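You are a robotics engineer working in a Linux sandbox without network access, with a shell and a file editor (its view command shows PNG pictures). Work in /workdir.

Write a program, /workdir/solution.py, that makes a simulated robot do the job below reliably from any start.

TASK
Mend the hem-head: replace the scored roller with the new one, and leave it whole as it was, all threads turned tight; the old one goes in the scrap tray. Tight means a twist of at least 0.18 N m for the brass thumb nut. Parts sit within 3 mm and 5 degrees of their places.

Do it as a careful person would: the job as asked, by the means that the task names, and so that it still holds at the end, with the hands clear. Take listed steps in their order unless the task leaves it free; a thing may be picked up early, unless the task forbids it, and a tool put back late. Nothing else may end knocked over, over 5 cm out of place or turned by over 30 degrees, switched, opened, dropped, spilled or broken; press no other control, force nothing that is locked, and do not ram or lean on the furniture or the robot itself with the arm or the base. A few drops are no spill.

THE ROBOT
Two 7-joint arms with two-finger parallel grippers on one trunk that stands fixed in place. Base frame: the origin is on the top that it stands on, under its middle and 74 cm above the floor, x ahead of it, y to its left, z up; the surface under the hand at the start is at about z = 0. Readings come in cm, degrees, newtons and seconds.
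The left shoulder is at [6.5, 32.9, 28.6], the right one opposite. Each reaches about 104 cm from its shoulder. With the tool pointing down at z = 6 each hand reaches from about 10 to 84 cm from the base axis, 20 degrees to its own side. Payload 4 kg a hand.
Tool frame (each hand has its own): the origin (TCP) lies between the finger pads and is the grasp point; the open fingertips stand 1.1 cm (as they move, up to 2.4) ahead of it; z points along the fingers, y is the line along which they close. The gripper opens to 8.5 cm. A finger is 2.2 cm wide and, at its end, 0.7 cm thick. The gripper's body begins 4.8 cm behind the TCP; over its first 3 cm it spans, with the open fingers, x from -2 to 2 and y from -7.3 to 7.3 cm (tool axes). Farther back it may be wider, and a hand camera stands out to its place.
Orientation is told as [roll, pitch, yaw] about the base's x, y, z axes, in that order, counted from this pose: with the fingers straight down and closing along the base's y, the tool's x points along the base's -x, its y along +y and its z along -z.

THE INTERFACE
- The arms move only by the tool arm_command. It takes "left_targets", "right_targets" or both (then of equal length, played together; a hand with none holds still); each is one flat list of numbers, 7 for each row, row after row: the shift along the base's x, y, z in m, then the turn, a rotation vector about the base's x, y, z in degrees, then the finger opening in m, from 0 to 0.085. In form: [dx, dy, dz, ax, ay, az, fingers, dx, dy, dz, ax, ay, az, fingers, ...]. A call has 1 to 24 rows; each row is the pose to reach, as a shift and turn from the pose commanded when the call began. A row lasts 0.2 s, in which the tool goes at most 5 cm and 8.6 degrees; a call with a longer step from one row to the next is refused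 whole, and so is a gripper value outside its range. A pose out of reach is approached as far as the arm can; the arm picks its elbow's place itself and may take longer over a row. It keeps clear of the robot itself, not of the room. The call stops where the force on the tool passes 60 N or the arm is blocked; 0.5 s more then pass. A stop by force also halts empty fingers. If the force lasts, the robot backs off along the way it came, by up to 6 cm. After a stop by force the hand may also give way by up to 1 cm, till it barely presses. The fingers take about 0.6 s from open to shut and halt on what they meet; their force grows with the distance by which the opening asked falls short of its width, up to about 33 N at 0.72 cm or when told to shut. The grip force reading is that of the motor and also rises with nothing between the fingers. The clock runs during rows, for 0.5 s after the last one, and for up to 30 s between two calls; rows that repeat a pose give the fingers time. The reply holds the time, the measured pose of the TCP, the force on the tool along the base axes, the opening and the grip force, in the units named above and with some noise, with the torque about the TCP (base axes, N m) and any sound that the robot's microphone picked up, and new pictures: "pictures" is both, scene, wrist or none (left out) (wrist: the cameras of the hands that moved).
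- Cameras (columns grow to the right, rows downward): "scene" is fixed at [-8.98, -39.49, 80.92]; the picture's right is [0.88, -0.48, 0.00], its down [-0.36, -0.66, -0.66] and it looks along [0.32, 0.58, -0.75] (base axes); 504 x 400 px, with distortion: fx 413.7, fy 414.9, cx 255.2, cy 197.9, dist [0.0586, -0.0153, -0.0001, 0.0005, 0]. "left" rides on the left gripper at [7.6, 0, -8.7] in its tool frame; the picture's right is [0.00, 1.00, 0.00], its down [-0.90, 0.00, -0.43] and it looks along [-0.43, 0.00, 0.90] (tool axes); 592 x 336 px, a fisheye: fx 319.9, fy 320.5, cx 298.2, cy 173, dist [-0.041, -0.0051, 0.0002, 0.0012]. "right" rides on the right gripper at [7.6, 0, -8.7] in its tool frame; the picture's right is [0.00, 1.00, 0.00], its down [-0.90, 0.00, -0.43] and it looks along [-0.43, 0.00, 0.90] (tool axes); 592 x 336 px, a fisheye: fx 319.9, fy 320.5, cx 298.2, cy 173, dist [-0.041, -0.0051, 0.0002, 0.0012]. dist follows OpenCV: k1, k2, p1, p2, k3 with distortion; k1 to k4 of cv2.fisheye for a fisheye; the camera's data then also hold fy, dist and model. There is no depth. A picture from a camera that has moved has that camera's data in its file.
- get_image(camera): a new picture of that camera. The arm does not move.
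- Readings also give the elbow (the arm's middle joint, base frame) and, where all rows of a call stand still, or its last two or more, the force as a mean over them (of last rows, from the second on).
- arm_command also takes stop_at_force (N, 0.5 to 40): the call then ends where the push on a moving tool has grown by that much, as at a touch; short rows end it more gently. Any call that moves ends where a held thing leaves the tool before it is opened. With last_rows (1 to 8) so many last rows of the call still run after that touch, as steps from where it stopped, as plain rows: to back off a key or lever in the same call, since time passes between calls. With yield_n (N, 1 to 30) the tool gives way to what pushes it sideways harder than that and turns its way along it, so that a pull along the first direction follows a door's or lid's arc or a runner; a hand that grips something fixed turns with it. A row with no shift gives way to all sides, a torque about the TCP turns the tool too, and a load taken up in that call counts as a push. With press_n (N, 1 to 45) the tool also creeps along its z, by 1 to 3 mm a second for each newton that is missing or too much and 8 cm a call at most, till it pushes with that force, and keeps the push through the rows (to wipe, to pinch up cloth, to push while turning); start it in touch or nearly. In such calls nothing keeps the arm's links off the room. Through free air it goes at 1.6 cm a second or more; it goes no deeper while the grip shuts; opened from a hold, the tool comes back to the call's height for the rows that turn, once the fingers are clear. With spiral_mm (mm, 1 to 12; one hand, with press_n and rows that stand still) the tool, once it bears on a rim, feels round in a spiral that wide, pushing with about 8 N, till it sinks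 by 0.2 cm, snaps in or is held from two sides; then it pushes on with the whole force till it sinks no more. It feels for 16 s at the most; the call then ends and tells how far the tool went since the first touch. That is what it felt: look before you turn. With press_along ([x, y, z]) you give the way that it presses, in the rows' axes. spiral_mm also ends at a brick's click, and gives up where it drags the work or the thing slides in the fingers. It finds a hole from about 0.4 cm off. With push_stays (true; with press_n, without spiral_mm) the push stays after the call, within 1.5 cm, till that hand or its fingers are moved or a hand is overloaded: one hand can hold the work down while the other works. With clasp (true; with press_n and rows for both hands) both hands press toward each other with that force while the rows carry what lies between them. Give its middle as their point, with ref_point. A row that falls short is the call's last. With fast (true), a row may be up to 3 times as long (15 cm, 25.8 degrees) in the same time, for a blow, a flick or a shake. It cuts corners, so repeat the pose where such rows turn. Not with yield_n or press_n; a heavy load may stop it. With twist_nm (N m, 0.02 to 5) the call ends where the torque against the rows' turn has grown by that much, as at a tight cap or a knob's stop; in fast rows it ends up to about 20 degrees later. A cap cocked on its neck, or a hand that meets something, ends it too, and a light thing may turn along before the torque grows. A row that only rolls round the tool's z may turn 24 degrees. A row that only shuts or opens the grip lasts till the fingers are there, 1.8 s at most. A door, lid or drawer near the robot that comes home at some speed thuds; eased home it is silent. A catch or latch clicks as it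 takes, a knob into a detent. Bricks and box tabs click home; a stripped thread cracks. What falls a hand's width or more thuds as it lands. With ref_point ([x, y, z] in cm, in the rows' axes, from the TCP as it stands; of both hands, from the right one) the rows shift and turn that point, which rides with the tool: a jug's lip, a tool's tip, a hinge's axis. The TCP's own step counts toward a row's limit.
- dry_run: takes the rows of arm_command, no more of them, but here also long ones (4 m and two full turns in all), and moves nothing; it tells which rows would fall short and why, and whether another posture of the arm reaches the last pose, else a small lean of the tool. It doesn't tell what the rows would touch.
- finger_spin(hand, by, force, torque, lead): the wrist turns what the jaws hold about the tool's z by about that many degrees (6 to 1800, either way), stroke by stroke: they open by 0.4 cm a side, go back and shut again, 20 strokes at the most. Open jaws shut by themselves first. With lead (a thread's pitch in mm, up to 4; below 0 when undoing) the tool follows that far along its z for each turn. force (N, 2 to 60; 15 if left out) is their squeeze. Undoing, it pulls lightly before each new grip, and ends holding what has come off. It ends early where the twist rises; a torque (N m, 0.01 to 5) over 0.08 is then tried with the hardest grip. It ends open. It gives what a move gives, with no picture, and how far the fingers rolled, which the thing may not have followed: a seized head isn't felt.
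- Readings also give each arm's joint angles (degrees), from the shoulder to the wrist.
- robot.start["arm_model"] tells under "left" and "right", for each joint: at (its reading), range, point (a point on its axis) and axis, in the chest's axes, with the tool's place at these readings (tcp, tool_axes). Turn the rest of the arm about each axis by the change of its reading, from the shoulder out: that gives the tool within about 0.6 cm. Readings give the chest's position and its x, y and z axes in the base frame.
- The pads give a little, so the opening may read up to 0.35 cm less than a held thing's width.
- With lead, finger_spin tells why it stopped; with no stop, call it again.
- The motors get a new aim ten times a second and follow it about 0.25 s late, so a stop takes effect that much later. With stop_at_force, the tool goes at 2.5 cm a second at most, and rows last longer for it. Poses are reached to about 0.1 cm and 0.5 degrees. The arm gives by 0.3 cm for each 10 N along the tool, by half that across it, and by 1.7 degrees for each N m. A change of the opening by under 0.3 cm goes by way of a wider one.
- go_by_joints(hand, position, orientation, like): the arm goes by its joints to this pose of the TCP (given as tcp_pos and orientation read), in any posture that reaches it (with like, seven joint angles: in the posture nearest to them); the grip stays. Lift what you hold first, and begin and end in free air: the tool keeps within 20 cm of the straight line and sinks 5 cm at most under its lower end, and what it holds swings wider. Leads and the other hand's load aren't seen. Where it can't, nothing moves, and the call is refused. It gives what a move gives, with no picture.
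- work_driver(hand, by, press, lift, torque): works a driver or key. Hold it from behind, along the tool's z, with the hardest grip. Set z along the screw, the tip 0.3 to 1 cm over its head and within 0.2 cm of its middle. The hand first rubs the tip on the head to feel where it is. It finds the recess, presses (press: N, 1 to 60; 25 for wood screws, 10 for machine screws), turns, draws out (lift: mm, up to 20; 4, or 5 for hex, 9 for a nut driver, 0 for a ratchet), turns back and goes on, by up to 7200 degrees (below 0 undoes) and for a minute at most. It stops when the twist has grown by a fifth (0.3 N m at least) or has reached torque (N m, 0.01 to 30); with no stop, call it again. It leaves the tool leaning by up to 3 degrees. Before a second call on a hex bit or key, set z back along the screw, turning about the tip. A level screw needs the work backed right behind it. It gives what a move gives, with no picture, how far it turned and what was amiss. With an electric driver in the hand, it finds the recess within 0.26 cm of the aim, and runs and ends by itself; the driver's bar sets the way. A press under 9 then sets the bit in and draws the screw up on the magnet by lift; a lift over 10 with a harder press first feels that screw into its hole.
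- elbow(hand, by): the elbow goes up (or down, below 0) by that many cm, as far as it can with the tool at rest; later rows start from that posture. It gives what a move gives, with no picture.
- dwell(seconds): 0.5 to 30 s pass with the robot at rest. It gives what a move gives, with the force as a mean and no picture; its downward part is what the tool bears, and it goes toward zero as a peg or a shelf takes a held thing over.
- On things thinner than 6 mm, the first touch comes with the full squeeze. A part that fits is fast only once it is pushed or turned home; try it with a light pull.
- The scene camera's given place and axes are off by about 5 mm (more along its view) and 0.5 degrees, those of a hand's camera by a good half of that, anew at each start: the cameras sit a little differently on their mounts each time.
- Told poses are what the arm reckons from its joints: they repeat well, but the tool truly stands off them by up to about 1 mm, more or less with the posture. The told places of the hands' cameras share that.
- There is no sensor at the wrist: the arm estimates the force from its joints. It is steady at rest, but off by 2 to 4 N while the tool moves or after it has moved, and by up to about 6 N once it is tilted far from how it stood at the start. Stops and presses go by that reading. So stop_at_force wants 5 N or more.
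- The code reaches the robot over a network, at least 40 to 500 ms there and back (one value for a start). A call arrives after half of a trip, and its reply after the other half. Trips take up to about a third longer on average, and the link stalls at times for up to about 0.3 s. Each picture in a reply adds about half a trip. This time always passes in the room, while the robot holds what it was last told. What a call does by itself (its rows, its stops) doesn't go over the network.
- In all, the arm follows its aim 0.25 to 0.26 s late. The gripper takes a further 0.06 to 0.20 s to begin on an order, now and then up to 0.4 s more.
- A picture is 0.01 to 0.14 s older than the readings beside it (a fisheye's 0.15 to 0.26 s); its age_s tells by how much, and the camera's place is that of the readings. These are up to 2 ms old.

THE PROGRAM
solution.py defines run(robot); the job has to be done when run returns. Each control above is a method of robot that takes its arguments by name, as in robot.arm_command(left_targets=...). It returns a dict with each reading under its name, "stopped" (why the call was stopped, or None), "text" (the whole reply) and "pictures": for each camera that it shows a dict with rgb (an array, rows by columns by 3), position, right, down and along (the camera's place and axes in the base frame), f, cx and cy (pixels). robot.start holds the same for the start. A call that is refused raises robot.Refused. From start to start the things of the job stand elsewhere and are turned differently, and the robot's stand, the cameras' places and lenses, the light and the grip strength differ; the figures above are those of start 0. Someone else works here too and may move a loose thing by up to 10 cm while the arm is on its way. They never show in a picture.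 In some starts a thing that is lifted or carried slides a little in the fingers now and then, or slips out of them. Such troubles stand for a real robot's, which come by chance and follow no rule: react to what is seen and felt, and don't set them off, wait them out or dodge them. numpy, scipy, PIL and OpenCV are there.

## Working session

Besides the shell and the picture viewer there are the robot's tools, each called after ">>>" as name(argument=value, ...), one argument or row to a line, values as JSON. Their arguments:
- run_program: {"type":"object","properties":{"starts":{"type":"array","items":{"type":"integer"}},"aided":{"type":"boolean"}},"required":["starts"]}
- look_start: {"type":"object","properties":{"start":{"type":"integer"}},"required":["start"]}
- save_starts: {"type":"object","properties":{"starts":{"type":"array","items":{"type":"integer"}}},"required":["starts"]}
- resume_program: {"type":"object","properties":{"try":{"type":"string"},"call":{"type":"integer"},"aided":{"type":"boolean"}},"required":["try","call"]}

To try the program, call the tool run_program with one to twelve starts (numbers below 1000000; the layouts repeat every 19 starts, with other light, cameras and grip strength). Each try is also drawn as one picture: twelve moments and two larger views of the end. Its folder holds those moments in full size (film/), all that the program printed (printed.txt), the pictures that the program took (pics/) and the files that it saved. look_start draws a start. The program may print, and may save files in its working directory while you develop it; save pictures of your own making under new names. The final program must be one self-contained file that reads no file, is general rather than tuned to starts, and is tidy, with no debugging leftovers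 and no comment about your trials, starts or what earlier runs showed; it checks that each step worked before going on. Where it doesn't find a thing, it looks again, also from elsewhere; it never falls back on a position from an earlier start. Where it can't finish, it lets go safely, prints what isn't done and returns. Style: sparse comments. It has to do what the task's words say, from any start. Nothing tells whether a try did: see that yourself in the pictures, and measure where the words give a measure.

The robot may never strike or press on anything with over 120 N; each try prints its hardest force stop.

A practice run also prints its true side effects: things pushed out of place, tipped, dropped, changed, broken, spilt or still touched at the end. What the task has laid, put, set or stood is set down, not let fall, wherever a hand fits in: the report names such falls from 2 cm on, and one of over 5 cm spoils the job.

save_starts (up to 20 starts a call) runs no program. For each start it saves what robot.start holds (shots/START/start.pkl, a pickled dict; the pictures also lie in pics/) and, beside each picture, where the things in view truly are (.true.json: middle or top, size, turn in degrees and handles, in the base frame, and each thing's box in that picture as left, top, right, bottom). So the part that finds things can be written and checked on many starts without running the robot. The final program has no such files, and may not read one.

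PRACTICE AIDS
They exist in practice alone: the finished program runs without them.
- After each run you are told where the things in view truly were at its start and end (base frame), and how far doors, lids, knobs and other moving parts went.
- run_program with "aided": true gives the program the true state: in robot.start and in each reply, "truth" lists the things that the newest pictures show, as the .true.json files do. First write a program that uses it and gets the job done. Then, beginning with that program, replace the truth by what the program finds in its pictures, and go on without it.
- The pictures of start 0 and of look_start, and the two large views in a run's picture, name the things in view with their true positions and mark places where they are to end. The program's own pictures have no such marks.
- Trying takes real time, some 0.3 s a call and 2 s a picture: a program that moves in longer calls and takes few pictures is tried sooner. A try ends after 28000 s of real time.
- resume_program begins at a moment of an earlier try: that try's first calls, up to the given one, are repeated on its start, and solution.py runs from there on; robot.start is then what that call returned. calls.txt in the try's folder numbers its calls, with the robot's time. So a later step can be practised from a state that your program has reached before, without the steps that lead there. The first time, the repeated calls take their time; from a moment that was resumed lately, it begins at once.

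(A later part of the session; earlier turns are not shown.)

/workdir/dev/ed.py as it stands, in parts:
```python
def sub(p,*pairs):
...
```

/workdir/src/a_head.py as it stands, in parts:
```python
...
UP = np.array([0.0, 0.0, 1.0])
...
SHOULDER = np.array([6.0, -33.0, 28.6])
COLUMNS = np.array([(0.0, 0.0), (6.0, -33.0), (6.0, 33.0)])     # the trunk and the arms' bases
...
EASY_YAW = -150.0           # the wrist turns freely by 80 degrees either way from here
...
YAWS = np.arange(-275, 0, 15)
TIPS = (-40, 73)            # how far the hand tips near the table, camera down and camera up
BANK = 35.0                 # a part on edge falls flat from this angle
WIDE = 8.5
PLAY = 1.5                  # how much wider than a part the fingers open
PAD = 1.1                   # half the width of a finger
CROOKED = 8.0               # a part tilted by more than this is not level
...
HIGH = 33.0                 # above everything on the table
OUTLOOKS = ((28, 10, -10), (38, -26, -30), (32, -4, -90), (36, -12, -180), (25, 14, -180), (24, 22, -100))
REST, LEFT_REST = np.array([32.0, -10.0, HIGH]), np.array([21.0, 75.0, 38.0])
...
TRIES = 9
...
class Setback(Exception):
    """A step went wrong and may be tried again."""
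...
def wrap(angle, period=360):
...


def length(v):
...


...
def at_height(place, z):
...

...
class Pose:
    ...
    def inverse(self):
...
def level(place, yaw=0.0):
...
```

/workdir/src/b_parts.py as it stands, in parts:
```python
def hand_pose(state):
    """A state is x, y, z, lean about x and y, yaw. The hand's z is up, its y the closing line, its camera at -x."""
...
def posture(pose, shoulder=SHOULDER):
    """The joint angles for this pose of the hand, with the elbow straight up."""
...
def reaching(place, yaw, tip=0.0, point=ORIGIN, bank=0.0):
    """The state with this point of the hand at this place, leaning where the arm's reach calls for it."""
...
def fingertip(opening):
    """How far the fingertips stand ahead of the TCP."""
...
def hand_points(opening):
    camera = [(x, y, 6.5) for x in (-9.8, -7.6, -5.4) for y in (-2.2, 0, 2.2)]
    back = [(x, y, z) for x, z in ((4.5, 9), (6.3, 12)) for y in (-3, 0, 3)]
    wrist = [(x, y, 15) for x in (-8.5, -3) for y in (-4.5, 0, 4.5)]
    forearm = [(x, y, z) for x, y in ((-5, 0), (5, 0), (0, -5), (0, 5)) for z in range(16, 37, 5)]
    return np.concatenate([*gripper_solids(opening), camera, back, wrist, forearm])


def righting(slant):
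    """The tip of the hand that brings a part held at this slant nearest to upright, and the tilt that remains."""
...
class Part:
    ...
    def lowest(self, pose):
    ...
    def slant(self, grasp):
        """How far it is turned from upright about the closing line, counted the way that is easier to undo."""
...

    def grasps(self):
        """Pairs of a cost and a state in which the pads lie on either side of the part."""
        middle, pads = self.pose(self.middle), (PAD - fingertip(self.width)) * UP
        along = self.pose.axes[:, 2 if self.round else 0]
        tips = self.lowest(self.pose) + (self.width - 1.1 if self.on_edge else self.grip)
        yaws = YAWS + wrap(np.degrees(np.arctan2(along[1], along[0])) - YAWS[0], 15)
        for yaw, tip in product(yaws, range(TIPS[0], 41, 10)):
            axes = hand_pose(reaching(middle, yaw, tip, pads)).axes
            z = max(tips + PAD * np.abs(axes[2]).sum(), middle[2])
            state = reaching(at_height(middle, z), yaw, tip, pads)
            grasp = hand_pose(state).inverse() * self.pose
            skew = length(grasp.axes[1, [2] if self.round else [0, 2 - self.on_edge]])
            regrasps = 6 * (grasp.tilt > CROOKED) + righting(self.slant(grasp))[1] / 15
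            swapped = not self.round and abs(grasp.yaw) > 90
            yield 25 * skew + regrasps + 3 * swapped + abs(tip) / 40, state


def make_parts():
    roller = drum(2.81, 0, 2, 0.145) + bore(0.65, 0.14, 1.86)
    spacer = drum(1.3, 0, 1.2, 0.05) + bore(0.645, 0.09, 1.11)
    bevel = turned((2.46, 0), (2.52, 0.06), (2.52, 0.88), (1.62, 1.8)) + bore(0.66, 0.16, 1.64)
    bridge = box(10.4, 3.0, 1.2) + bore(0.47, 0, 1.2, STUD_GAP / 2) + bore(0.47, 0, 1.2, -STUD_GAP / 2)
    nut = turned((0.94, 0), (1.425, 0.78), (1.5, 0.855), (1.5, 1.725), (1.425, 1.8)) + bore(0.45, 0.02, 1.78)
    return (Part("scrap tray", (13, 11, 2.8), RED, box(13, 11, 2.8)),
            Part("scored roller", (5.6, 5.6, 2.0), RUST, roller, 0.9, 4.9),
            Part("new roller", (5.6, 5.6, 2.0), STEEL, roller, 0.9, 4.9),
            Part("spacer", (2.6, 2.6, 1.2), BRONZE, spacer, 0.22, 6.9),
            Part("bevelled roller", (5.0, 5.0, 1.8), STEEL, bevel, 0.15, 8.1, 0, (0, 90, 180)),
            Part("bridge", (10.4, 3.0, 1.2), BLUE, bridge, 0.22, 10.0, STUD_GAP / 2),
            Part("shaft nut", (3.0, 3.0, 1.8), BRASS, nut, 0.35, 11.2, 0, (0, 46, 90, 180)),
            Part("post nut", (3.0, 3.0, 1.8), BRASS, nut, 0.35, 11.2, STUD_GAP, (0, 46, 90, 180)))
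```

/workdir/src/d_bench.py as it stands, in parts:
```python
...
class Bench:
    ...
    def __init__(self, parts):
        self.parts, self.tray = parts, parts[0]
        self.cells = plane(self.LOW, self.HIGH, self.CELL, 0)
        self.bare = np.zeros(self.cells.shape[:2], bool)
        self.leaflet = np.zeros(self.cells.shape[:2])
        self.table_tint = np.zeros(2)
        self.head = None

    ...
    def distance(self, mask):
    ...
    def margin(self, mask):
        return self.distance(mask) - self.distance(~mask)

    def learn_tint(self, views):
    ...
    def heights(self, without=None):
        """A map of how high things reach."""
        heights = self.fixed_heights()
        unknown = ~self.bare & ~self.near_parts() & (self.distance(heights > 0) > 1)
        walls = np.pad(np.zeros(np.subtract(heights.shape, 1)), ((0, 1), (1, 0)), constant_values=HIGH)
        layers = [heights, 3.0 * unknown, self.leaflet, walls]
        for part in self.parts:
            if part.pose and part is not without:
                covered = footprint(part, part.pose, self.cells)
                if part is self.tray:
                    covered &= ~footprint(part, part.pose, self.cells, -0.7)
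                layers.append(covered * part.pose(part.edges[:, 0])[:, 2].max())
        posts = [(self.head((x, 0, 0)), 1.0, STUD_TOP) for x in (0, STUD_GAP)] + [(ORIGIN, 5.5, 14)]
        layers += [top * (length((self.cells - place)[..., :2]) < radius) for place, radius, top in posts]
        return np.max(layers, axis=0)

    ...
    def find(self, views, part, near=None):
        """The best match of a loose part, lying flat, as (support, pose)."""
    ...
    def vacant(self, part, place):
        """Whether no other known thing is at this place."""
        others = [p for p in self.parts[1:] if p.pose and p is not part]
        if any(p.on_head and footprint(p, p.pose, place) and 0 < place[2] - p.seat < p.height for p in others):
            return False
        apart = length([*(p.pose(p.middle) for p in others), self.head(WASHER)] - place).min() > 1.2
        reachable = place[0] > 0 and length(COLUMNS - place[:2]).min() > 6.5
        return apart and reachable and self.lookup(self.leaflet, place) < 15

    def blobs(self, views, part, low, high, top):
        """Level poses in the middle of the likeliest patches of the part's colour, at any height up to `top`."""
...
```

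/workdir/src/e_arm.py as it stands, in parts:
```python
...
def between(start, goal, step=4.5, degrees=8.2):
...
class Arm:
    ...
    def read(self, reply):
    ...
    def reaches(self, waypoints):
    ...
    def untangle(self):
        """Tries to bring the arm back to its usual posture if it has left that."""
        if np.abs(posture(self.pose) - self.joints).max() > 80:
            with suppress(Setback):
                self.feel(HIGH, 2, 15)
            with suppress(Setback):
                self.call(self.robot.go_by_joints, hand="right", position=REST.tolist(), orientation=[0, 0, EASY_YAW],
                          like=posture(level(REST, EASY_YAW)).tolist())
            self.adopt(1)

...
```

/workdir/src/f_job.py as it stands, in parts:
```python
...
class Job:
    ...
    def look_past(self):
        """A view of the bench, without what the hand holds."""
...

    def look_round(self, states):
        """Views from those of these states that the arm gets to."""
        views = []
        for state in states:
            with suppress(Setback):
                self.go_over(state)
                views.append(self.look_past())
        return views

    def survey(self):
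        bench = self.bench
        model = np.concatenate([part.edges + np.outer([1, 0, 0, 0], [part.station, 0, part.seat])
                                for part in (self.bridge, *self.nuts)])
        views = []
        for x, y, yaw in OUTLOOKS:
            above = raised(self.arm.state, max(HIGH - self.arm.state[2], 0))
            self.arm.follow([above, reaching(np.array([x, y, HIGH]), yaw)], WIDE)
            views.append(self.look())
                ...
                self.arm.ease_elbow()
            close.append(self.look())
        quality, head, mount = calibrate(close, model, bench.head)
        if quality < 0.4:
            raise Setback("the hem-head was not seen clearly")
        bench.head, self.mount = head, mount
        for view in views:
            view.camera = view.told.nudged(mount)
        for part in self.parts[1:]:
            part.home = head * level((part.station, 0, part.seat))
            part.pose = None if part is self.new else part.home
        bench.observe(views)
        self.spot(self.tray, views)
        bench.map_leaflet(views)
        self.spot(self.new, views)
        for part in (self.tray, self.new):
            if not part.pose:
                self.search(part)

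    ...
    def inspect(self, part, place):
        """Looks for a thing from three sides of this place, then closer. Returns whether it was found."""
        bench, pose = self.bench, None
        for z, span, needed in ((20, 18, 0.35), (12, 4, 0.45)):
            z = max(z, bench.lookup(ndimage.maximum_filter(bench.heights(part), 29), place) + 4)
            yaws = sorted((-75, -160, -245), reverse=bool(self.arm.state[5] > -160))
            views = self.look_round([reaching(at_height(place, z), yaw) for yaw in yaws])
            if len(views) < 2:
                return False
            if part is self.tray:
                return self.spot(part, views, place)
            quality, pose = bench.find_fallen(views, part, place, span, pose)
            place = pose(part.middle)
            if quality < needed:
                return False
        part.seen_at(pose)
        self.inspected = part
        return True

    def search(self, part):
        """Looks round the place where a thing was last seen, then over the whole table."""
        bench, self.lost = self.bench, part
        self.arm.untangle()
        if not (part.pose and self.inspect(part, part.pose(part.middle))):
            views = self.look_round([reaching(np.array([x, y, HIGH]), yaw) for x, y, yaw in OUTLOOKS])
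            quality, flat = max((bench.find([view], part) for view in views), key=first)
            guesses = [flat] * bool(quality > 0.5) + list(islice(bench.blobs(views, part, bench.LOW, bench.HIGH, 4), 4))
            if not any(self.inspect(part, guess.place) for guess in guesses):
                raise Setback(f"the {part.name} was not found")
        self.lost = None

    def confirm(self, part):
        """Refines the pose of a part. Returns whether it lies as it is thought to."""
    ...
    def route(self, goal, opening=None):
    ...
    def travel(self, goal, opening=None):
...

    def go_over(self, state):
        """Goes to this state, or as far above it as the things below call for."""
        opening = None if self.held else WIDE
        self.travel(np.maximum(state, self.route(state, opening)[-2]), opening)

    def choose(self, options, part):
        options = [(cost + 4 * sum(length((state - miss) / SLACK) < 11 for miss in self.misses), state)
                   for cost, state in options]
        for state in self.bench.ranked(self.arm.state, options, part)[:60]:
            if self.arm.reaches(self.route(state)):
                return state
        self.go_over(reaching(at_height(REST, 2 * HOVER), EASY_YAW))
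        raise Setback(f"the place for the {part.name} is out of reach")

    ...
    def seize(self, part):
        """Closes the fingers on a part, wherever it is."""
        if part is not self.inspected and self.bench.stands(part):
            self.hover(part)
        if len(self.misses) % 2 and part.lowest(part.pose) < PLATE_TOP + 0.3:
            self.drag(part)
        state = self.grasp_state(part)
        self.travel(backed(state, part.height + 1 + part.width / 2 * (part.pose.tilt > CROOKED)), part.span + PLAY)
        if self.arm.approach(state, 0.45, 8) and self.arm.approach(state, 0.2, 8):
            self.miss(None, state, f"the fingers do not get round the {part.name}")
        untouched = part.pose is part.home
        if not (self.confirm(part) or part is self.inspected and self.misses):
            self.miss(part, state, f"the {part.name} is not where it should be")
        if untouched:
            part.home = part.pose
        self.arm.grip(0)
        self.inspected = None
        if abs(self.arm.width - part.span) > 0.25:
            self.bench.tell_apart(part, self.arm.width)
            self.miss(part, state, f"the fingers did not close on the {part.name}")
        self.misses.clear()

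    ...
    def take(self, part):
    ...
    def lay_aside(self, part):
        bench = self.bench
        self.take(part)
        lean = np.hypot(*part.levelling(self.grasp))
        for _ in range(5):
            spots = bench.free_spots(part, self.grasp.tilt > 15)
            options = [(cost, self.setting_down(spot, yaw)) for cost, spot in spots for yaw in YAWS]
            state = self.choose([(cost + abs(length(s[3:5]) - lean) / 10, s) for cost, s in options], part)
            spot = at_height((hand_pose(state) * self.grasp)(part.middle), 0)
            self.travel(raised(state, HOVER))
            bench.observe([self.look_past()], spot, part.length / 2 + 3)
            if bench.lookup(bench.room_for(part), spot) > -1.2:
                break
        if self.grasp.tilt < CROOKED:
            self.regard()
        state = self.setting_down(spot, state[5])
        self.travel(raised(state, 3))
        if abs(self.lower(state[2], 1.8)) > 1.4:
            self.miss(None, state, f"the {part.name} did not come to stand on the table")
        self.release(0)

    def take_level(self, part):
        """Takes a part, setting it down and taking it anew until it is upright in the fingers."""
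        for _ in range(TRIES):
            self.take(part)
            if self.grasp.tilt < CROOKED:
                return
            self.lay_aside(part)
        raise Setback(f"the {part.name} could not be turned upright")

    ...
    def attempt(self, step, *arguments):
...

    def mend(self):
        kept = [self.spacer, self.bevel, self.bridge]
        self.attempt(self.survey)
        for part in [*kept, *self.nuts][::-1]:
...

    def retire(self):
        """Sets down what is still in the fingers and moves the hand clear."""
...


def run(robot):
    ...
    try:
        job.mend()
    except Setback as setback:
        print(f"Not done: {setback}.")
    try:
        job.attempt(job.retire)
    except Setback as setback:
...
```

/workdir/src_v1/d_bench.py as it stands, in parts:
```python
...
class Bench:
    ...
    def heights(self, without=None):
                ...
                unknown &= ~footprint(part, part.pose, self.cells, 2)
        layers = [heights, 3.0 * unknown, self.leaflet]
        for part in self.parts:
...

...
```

```bash
cd /workdir && python3 - <<'E'
exec(open('dev/ed.py').read())
sub('b_parts.py',
('((4.5, 9), (6.3, 12))','((5.5, 9), (5.2, 12))'),
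(('    def grasps(self):','def make_parts'),'''    def grasps(self):
        """Pairs of a cost and a state in which the pads lie on either side of the part."""
        pads = (PAD - fingertip(self.width)) * UP
        depth = self.lowest(self.pose) + (self.width - 1.1 if self.on_edge else self.grip)
        along = self.pose.axes[:, 2 if self.round else 0]
        yaws = YAWS + wrap(np.degrees(np.arctan2(along[1], along[0])) - YAWS[0], 15)
        for yaw, tip, shift in product(yaws, range(TIPS[0], 41, 10), [0] if self.round else [0, -3.5, 3.5]):
            place = self.pose(self.middle + (shift, 0, 0))
            axes = hand_pose(reaching(place, yaw, tip, pads)).axes
            state = reaching(at_height(place, max(depth + PAD * np.abs(axes[2]).sum(), place[2])), yaw, tip, pads)
            grasp = hand_pose(state).inverse() * self.pose
            skew = length(grasp.axes[1, [2] if self.round else [0, 2 - self.on_edge]])
            left = righting(self.slant(grasp))[1]
            regrasps = int(grasp.tilt > CROOKED or shift != 0) + (left > TIPPING)
            swapped = not self.round and abs(grasp.yaw) > 90
            yield 25 * skew + 6 * regrasps + left / 15 + 3 * swapped + abs(tip) / 40, state


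'''))
sub('a_head.py',
('WIDE = 8.5\n','TIPPING = 70.0              # a round part falls onto its foot from this tilt\nWIDE = 8.5\n'))
sub('d_bench.py',
('''        self.leaflet = np.zeros(self.cells.shape[:2])
''','''        self.walls = np.pad(self.bare[1:, 1:], ((0, 1), (1, 0)), constant_values=True)
        self.leaflet = np.zeros(self.bare.shape)
'''),
('''        return self.distance(mask) - self.distance(~mask)
''','''        """The signed distance from these cells and from the walls."""
        return self.distance(mask | self.walls) - self.distance(~(mask | self.walls))
'''),
('''        walls = np.pad(np.zeros(np.subtract(heights.shape, 1)), ((0, 1), (1, 0)), constant_values=HIGH)
''',''),
('self.leaflet, walls]','self.leaflet]'),
('''        for state in states:
            offsets =''','''        for state in states:
            state[0] -= max(hand_pose(state)(points)[:, 0].max() - self.HIGH[0] + 3, 0)
            offsets ='''),
('''        """Whether no other known thing is at this place."""''','''        """Whether this place is in reach and no other known thing is there."""'''),
('''        reachable = place[0] > 0 and length(COLUMNS - place[:2]).min() > 6.5
        return apart and reachable and''','''        reachable = place[0] > 0 and length(COLUMNS - place[:2]).min() > 6.5 and length((place - SHOULDER)[:2]) < 78
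        return (apart or not part.round) and reachable and'''))
sub('e_arm.py',
('''        """Tries to bring the arm back to its usual posture if it has left that."""
        if np.abs(posture(self.pose) - self.joints).max() > 80:
''','''        """Tries to bring the arm back by its joints if it has left its usual posture or has no straight way back."""
        stuck = not self.reaches(between(self.state, reaching(REST, EASY_YAW)))
        if stuck or np.abs(posture(self.pose) - self.joints).max() > 80:
'''))
sub('f_job.py',
(('    def look_round(','    def survey('),'''    def look_round(self, stands):
        """Views from these places and yaws, or from as near to them as the arm gets."""
        views = []
        for place, yaw in stands:
            inward = at_height(REST - place, 0)
            for shift in (0, 4, 8):
                with suppress(Setback):
                    self.go_over(reaching(place + shift * inward / max(length(inward), 1), yaw))
                    views.append(self.look_past())
                    break
        return views

'''),
('self.look_round([reaching(at_height(place, z), yaw) for yaw in yaws])','self.look_round([(at_height(place, z), yaw) for yaw in yaws])'),
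(('            views = self.look_round([reaching(np.array([x, y, HIGH])','        self.lost = None\n\n    def confirm'),
'''            views = self.look_round([(np.array([x, y, HIGH]), yaw) for x, y, yaw in OUTLOOKS]) or [self.look_past()]
            quality, flat = max((bench.find([view], part) for view in views), key=first)
            guesses = [flat] if quality > 0.5 and (part is self.tray or bench.vacant(part, flat.place)) else []
            guesses += islice(bench.blobs(views, part, bench.LOW, bench.HIGH, 4), 4)
            if not any(self.inspect(part, guess.place) for guess in guesses):
                raise Setback(f"the {part.name} was not found")
'''),
(('    def go_over(','    def choose('),'''    def go_over(self, state):
        """Goes to this state, or as near to it as the things round it allow."""
        opening = None if self.held else WIDE
        goal = self.route(state, opening)[-2]
        goal[2] = max(goal[2], state[2])
        if not self.arm.reaches(self.route(goal, opening)):
            raise Setback("a pose is out of reach")
        self.travel(goal, opening)

'''),
('''        for part in self.parts[1:]:
            part.home = head * level((part.station, 0, part.seat))
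            part.pose = None if part is self.new else part.home
''','''        for part in self.parts[1:]:
            part.pose = part.home = head * level((part.station, 0, part.seat))
        self.new.pose, self.new.home = None, self.scored.home
'''),
('''            part.home = part.pose
''','''            part.home.place, part.home.axes = part.pose.place, part.pose.axes
'''),
(('    def mend(self):','    def retire('),'''    def plan(self):
        """The steps of the job: what each is called, its method and that method's arguments."""
        kept = [self.spacer, self.bevel, self.bridge]
        return [("find the parts", self.survey),
                *((f"take off the {part.name}", self.lay_aside, part) for part in [*kept, *self.nuts][::-1]),
                ("scrap the scored roller", self.scrap, self.scored),
                *((f"fit the {part.name}", self.refit, part) for part in (self.new, *kept)),
                *((f"screw on the {nut.name}", self.secure, nut) for nut in self.nuts),
                ("check the scrap tray", self.review, self.scored)]

'''),
('''    try:
        job.mend()
    except Setback as setback:
        print(f"Not done: {setback}.")
''','''    steps = job.plan()
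    try:
        while steps:
            job.attempt(*steps[0][1:])
            steps.pop(0)
    except Setback as setback:
        print(f"Stopped: {setback}. Not done: {', '.join(map(first, steps))}.")
'''),
('''        for _ in range(TRIES):
            self.take(part)
            if self.grasp.tilt < CROOKED:
''','''        for _ in range(5):
            self.take(part)
            if self.grasp.tilt < CROOKED and abs(self.grasp.place[0]) < 1.5:
'''),
('until it is upright in the fingers','until it is upright and centred in the fingers'))
E
dev/build.sh; grep -n "\.place\[.*\] *[-+]\?= " solution.py; grep -n "walls" solution.py
```

```text
1473 solution.py
711:            guess.place[2] = 0 if part is self.tray else self.floor(guess.place)
758:                pose.place[2] += min(self.floor(blob.place), PLATE_TOP) - part.lowest(pose)
522:        self.walls = np.pad(self.bare[1:, 1:], ((0, 1), (1, 0)), constant_values=True)
536:        """The signed distance from these cells and from the walls."""
537:        return self.distance(mask | self.walls) - self.distance(~(mask | self.walls))
```

```bash
cd /workdir && ls && ls src src_v3 dev runs | head -150 && wc -l src/*.py
```

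```text
__pycache__
dev
m0.png
m1.png
pics
runs
shots
solution.py
src
src_v1
src_v2
src_v3
start0
dev:
base0.py
base1.py
build.sh
calls.sh
col.py
drop.py
drop2.py
ed.py
exp_left.py
geo.py
j.sh
l.sh
leaf.py
map.py
mkresume.sh
mont.py
moved.py
offset.py
pp.py
rep.py
resume.py
show.py
stat.py
t1.py
t2.py
t3.py
t4.py
t5.py
util.py

runs:
002_start0
003_start0
004_start0
005_start0
006_start0
007_start0
008_start0
009_start0
009_start12
009_start13
009_start16
009_start4
009_start5
010_start4
011_start0
012_start0
012_start1
012_start2
012_start3
012_start4
012_start5
013_start0
013_start2
013_start4
013_start5
013_start6
013_start7
014_start10
014_start11
014_start12
014_start13
014_start14
014_start15
014_start16
014_start17
014_start18
014_start8
014_start9
015_start1
015_start3
016_start0
016_start2
016_start4
016_start6
017_start0
017_start2
017_start4
017_start6
018_start4
019_start4
020_start11
020_start17
020_start2
020_start4
020_start6
021_start12
021_start15
021_start19
021_start2
021_start20
021_start21
021_start4
021_start5
022_start22
022_start23
022_start24
022_start25
022_start26
022_start27
022_start28
022_start29
022_start30
022_start31
022_start32
022_start33
023_start11
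023_start2
023_start3
023_start7
024_start10
024_start13
024_start14
024_start16
024_start4
024_start6
025_start3
025_start9
026_start34
026_start35
026_start36
026_start37
026_start38
026_start39
026_start40
026_start42
026_start44
026_start48
026_start54
026_start55
027_start100
027_start101
027_start102
027_start103
027_start104
027_start105
027_start106
027_start107
027_start108
027_start109
027_start110
027_start111
028_start101
028_start102
028_start34
029_start102
030_start11
030_start14
030_start15
  119 src/a_head.py
  211 src/b_parts.py
  178 src/c_vision.py
  273 src/d_bench.py
  140 src/e_arm.py
  482 src/f_job.py
   70 src/z_dev.py
 1473 total
```

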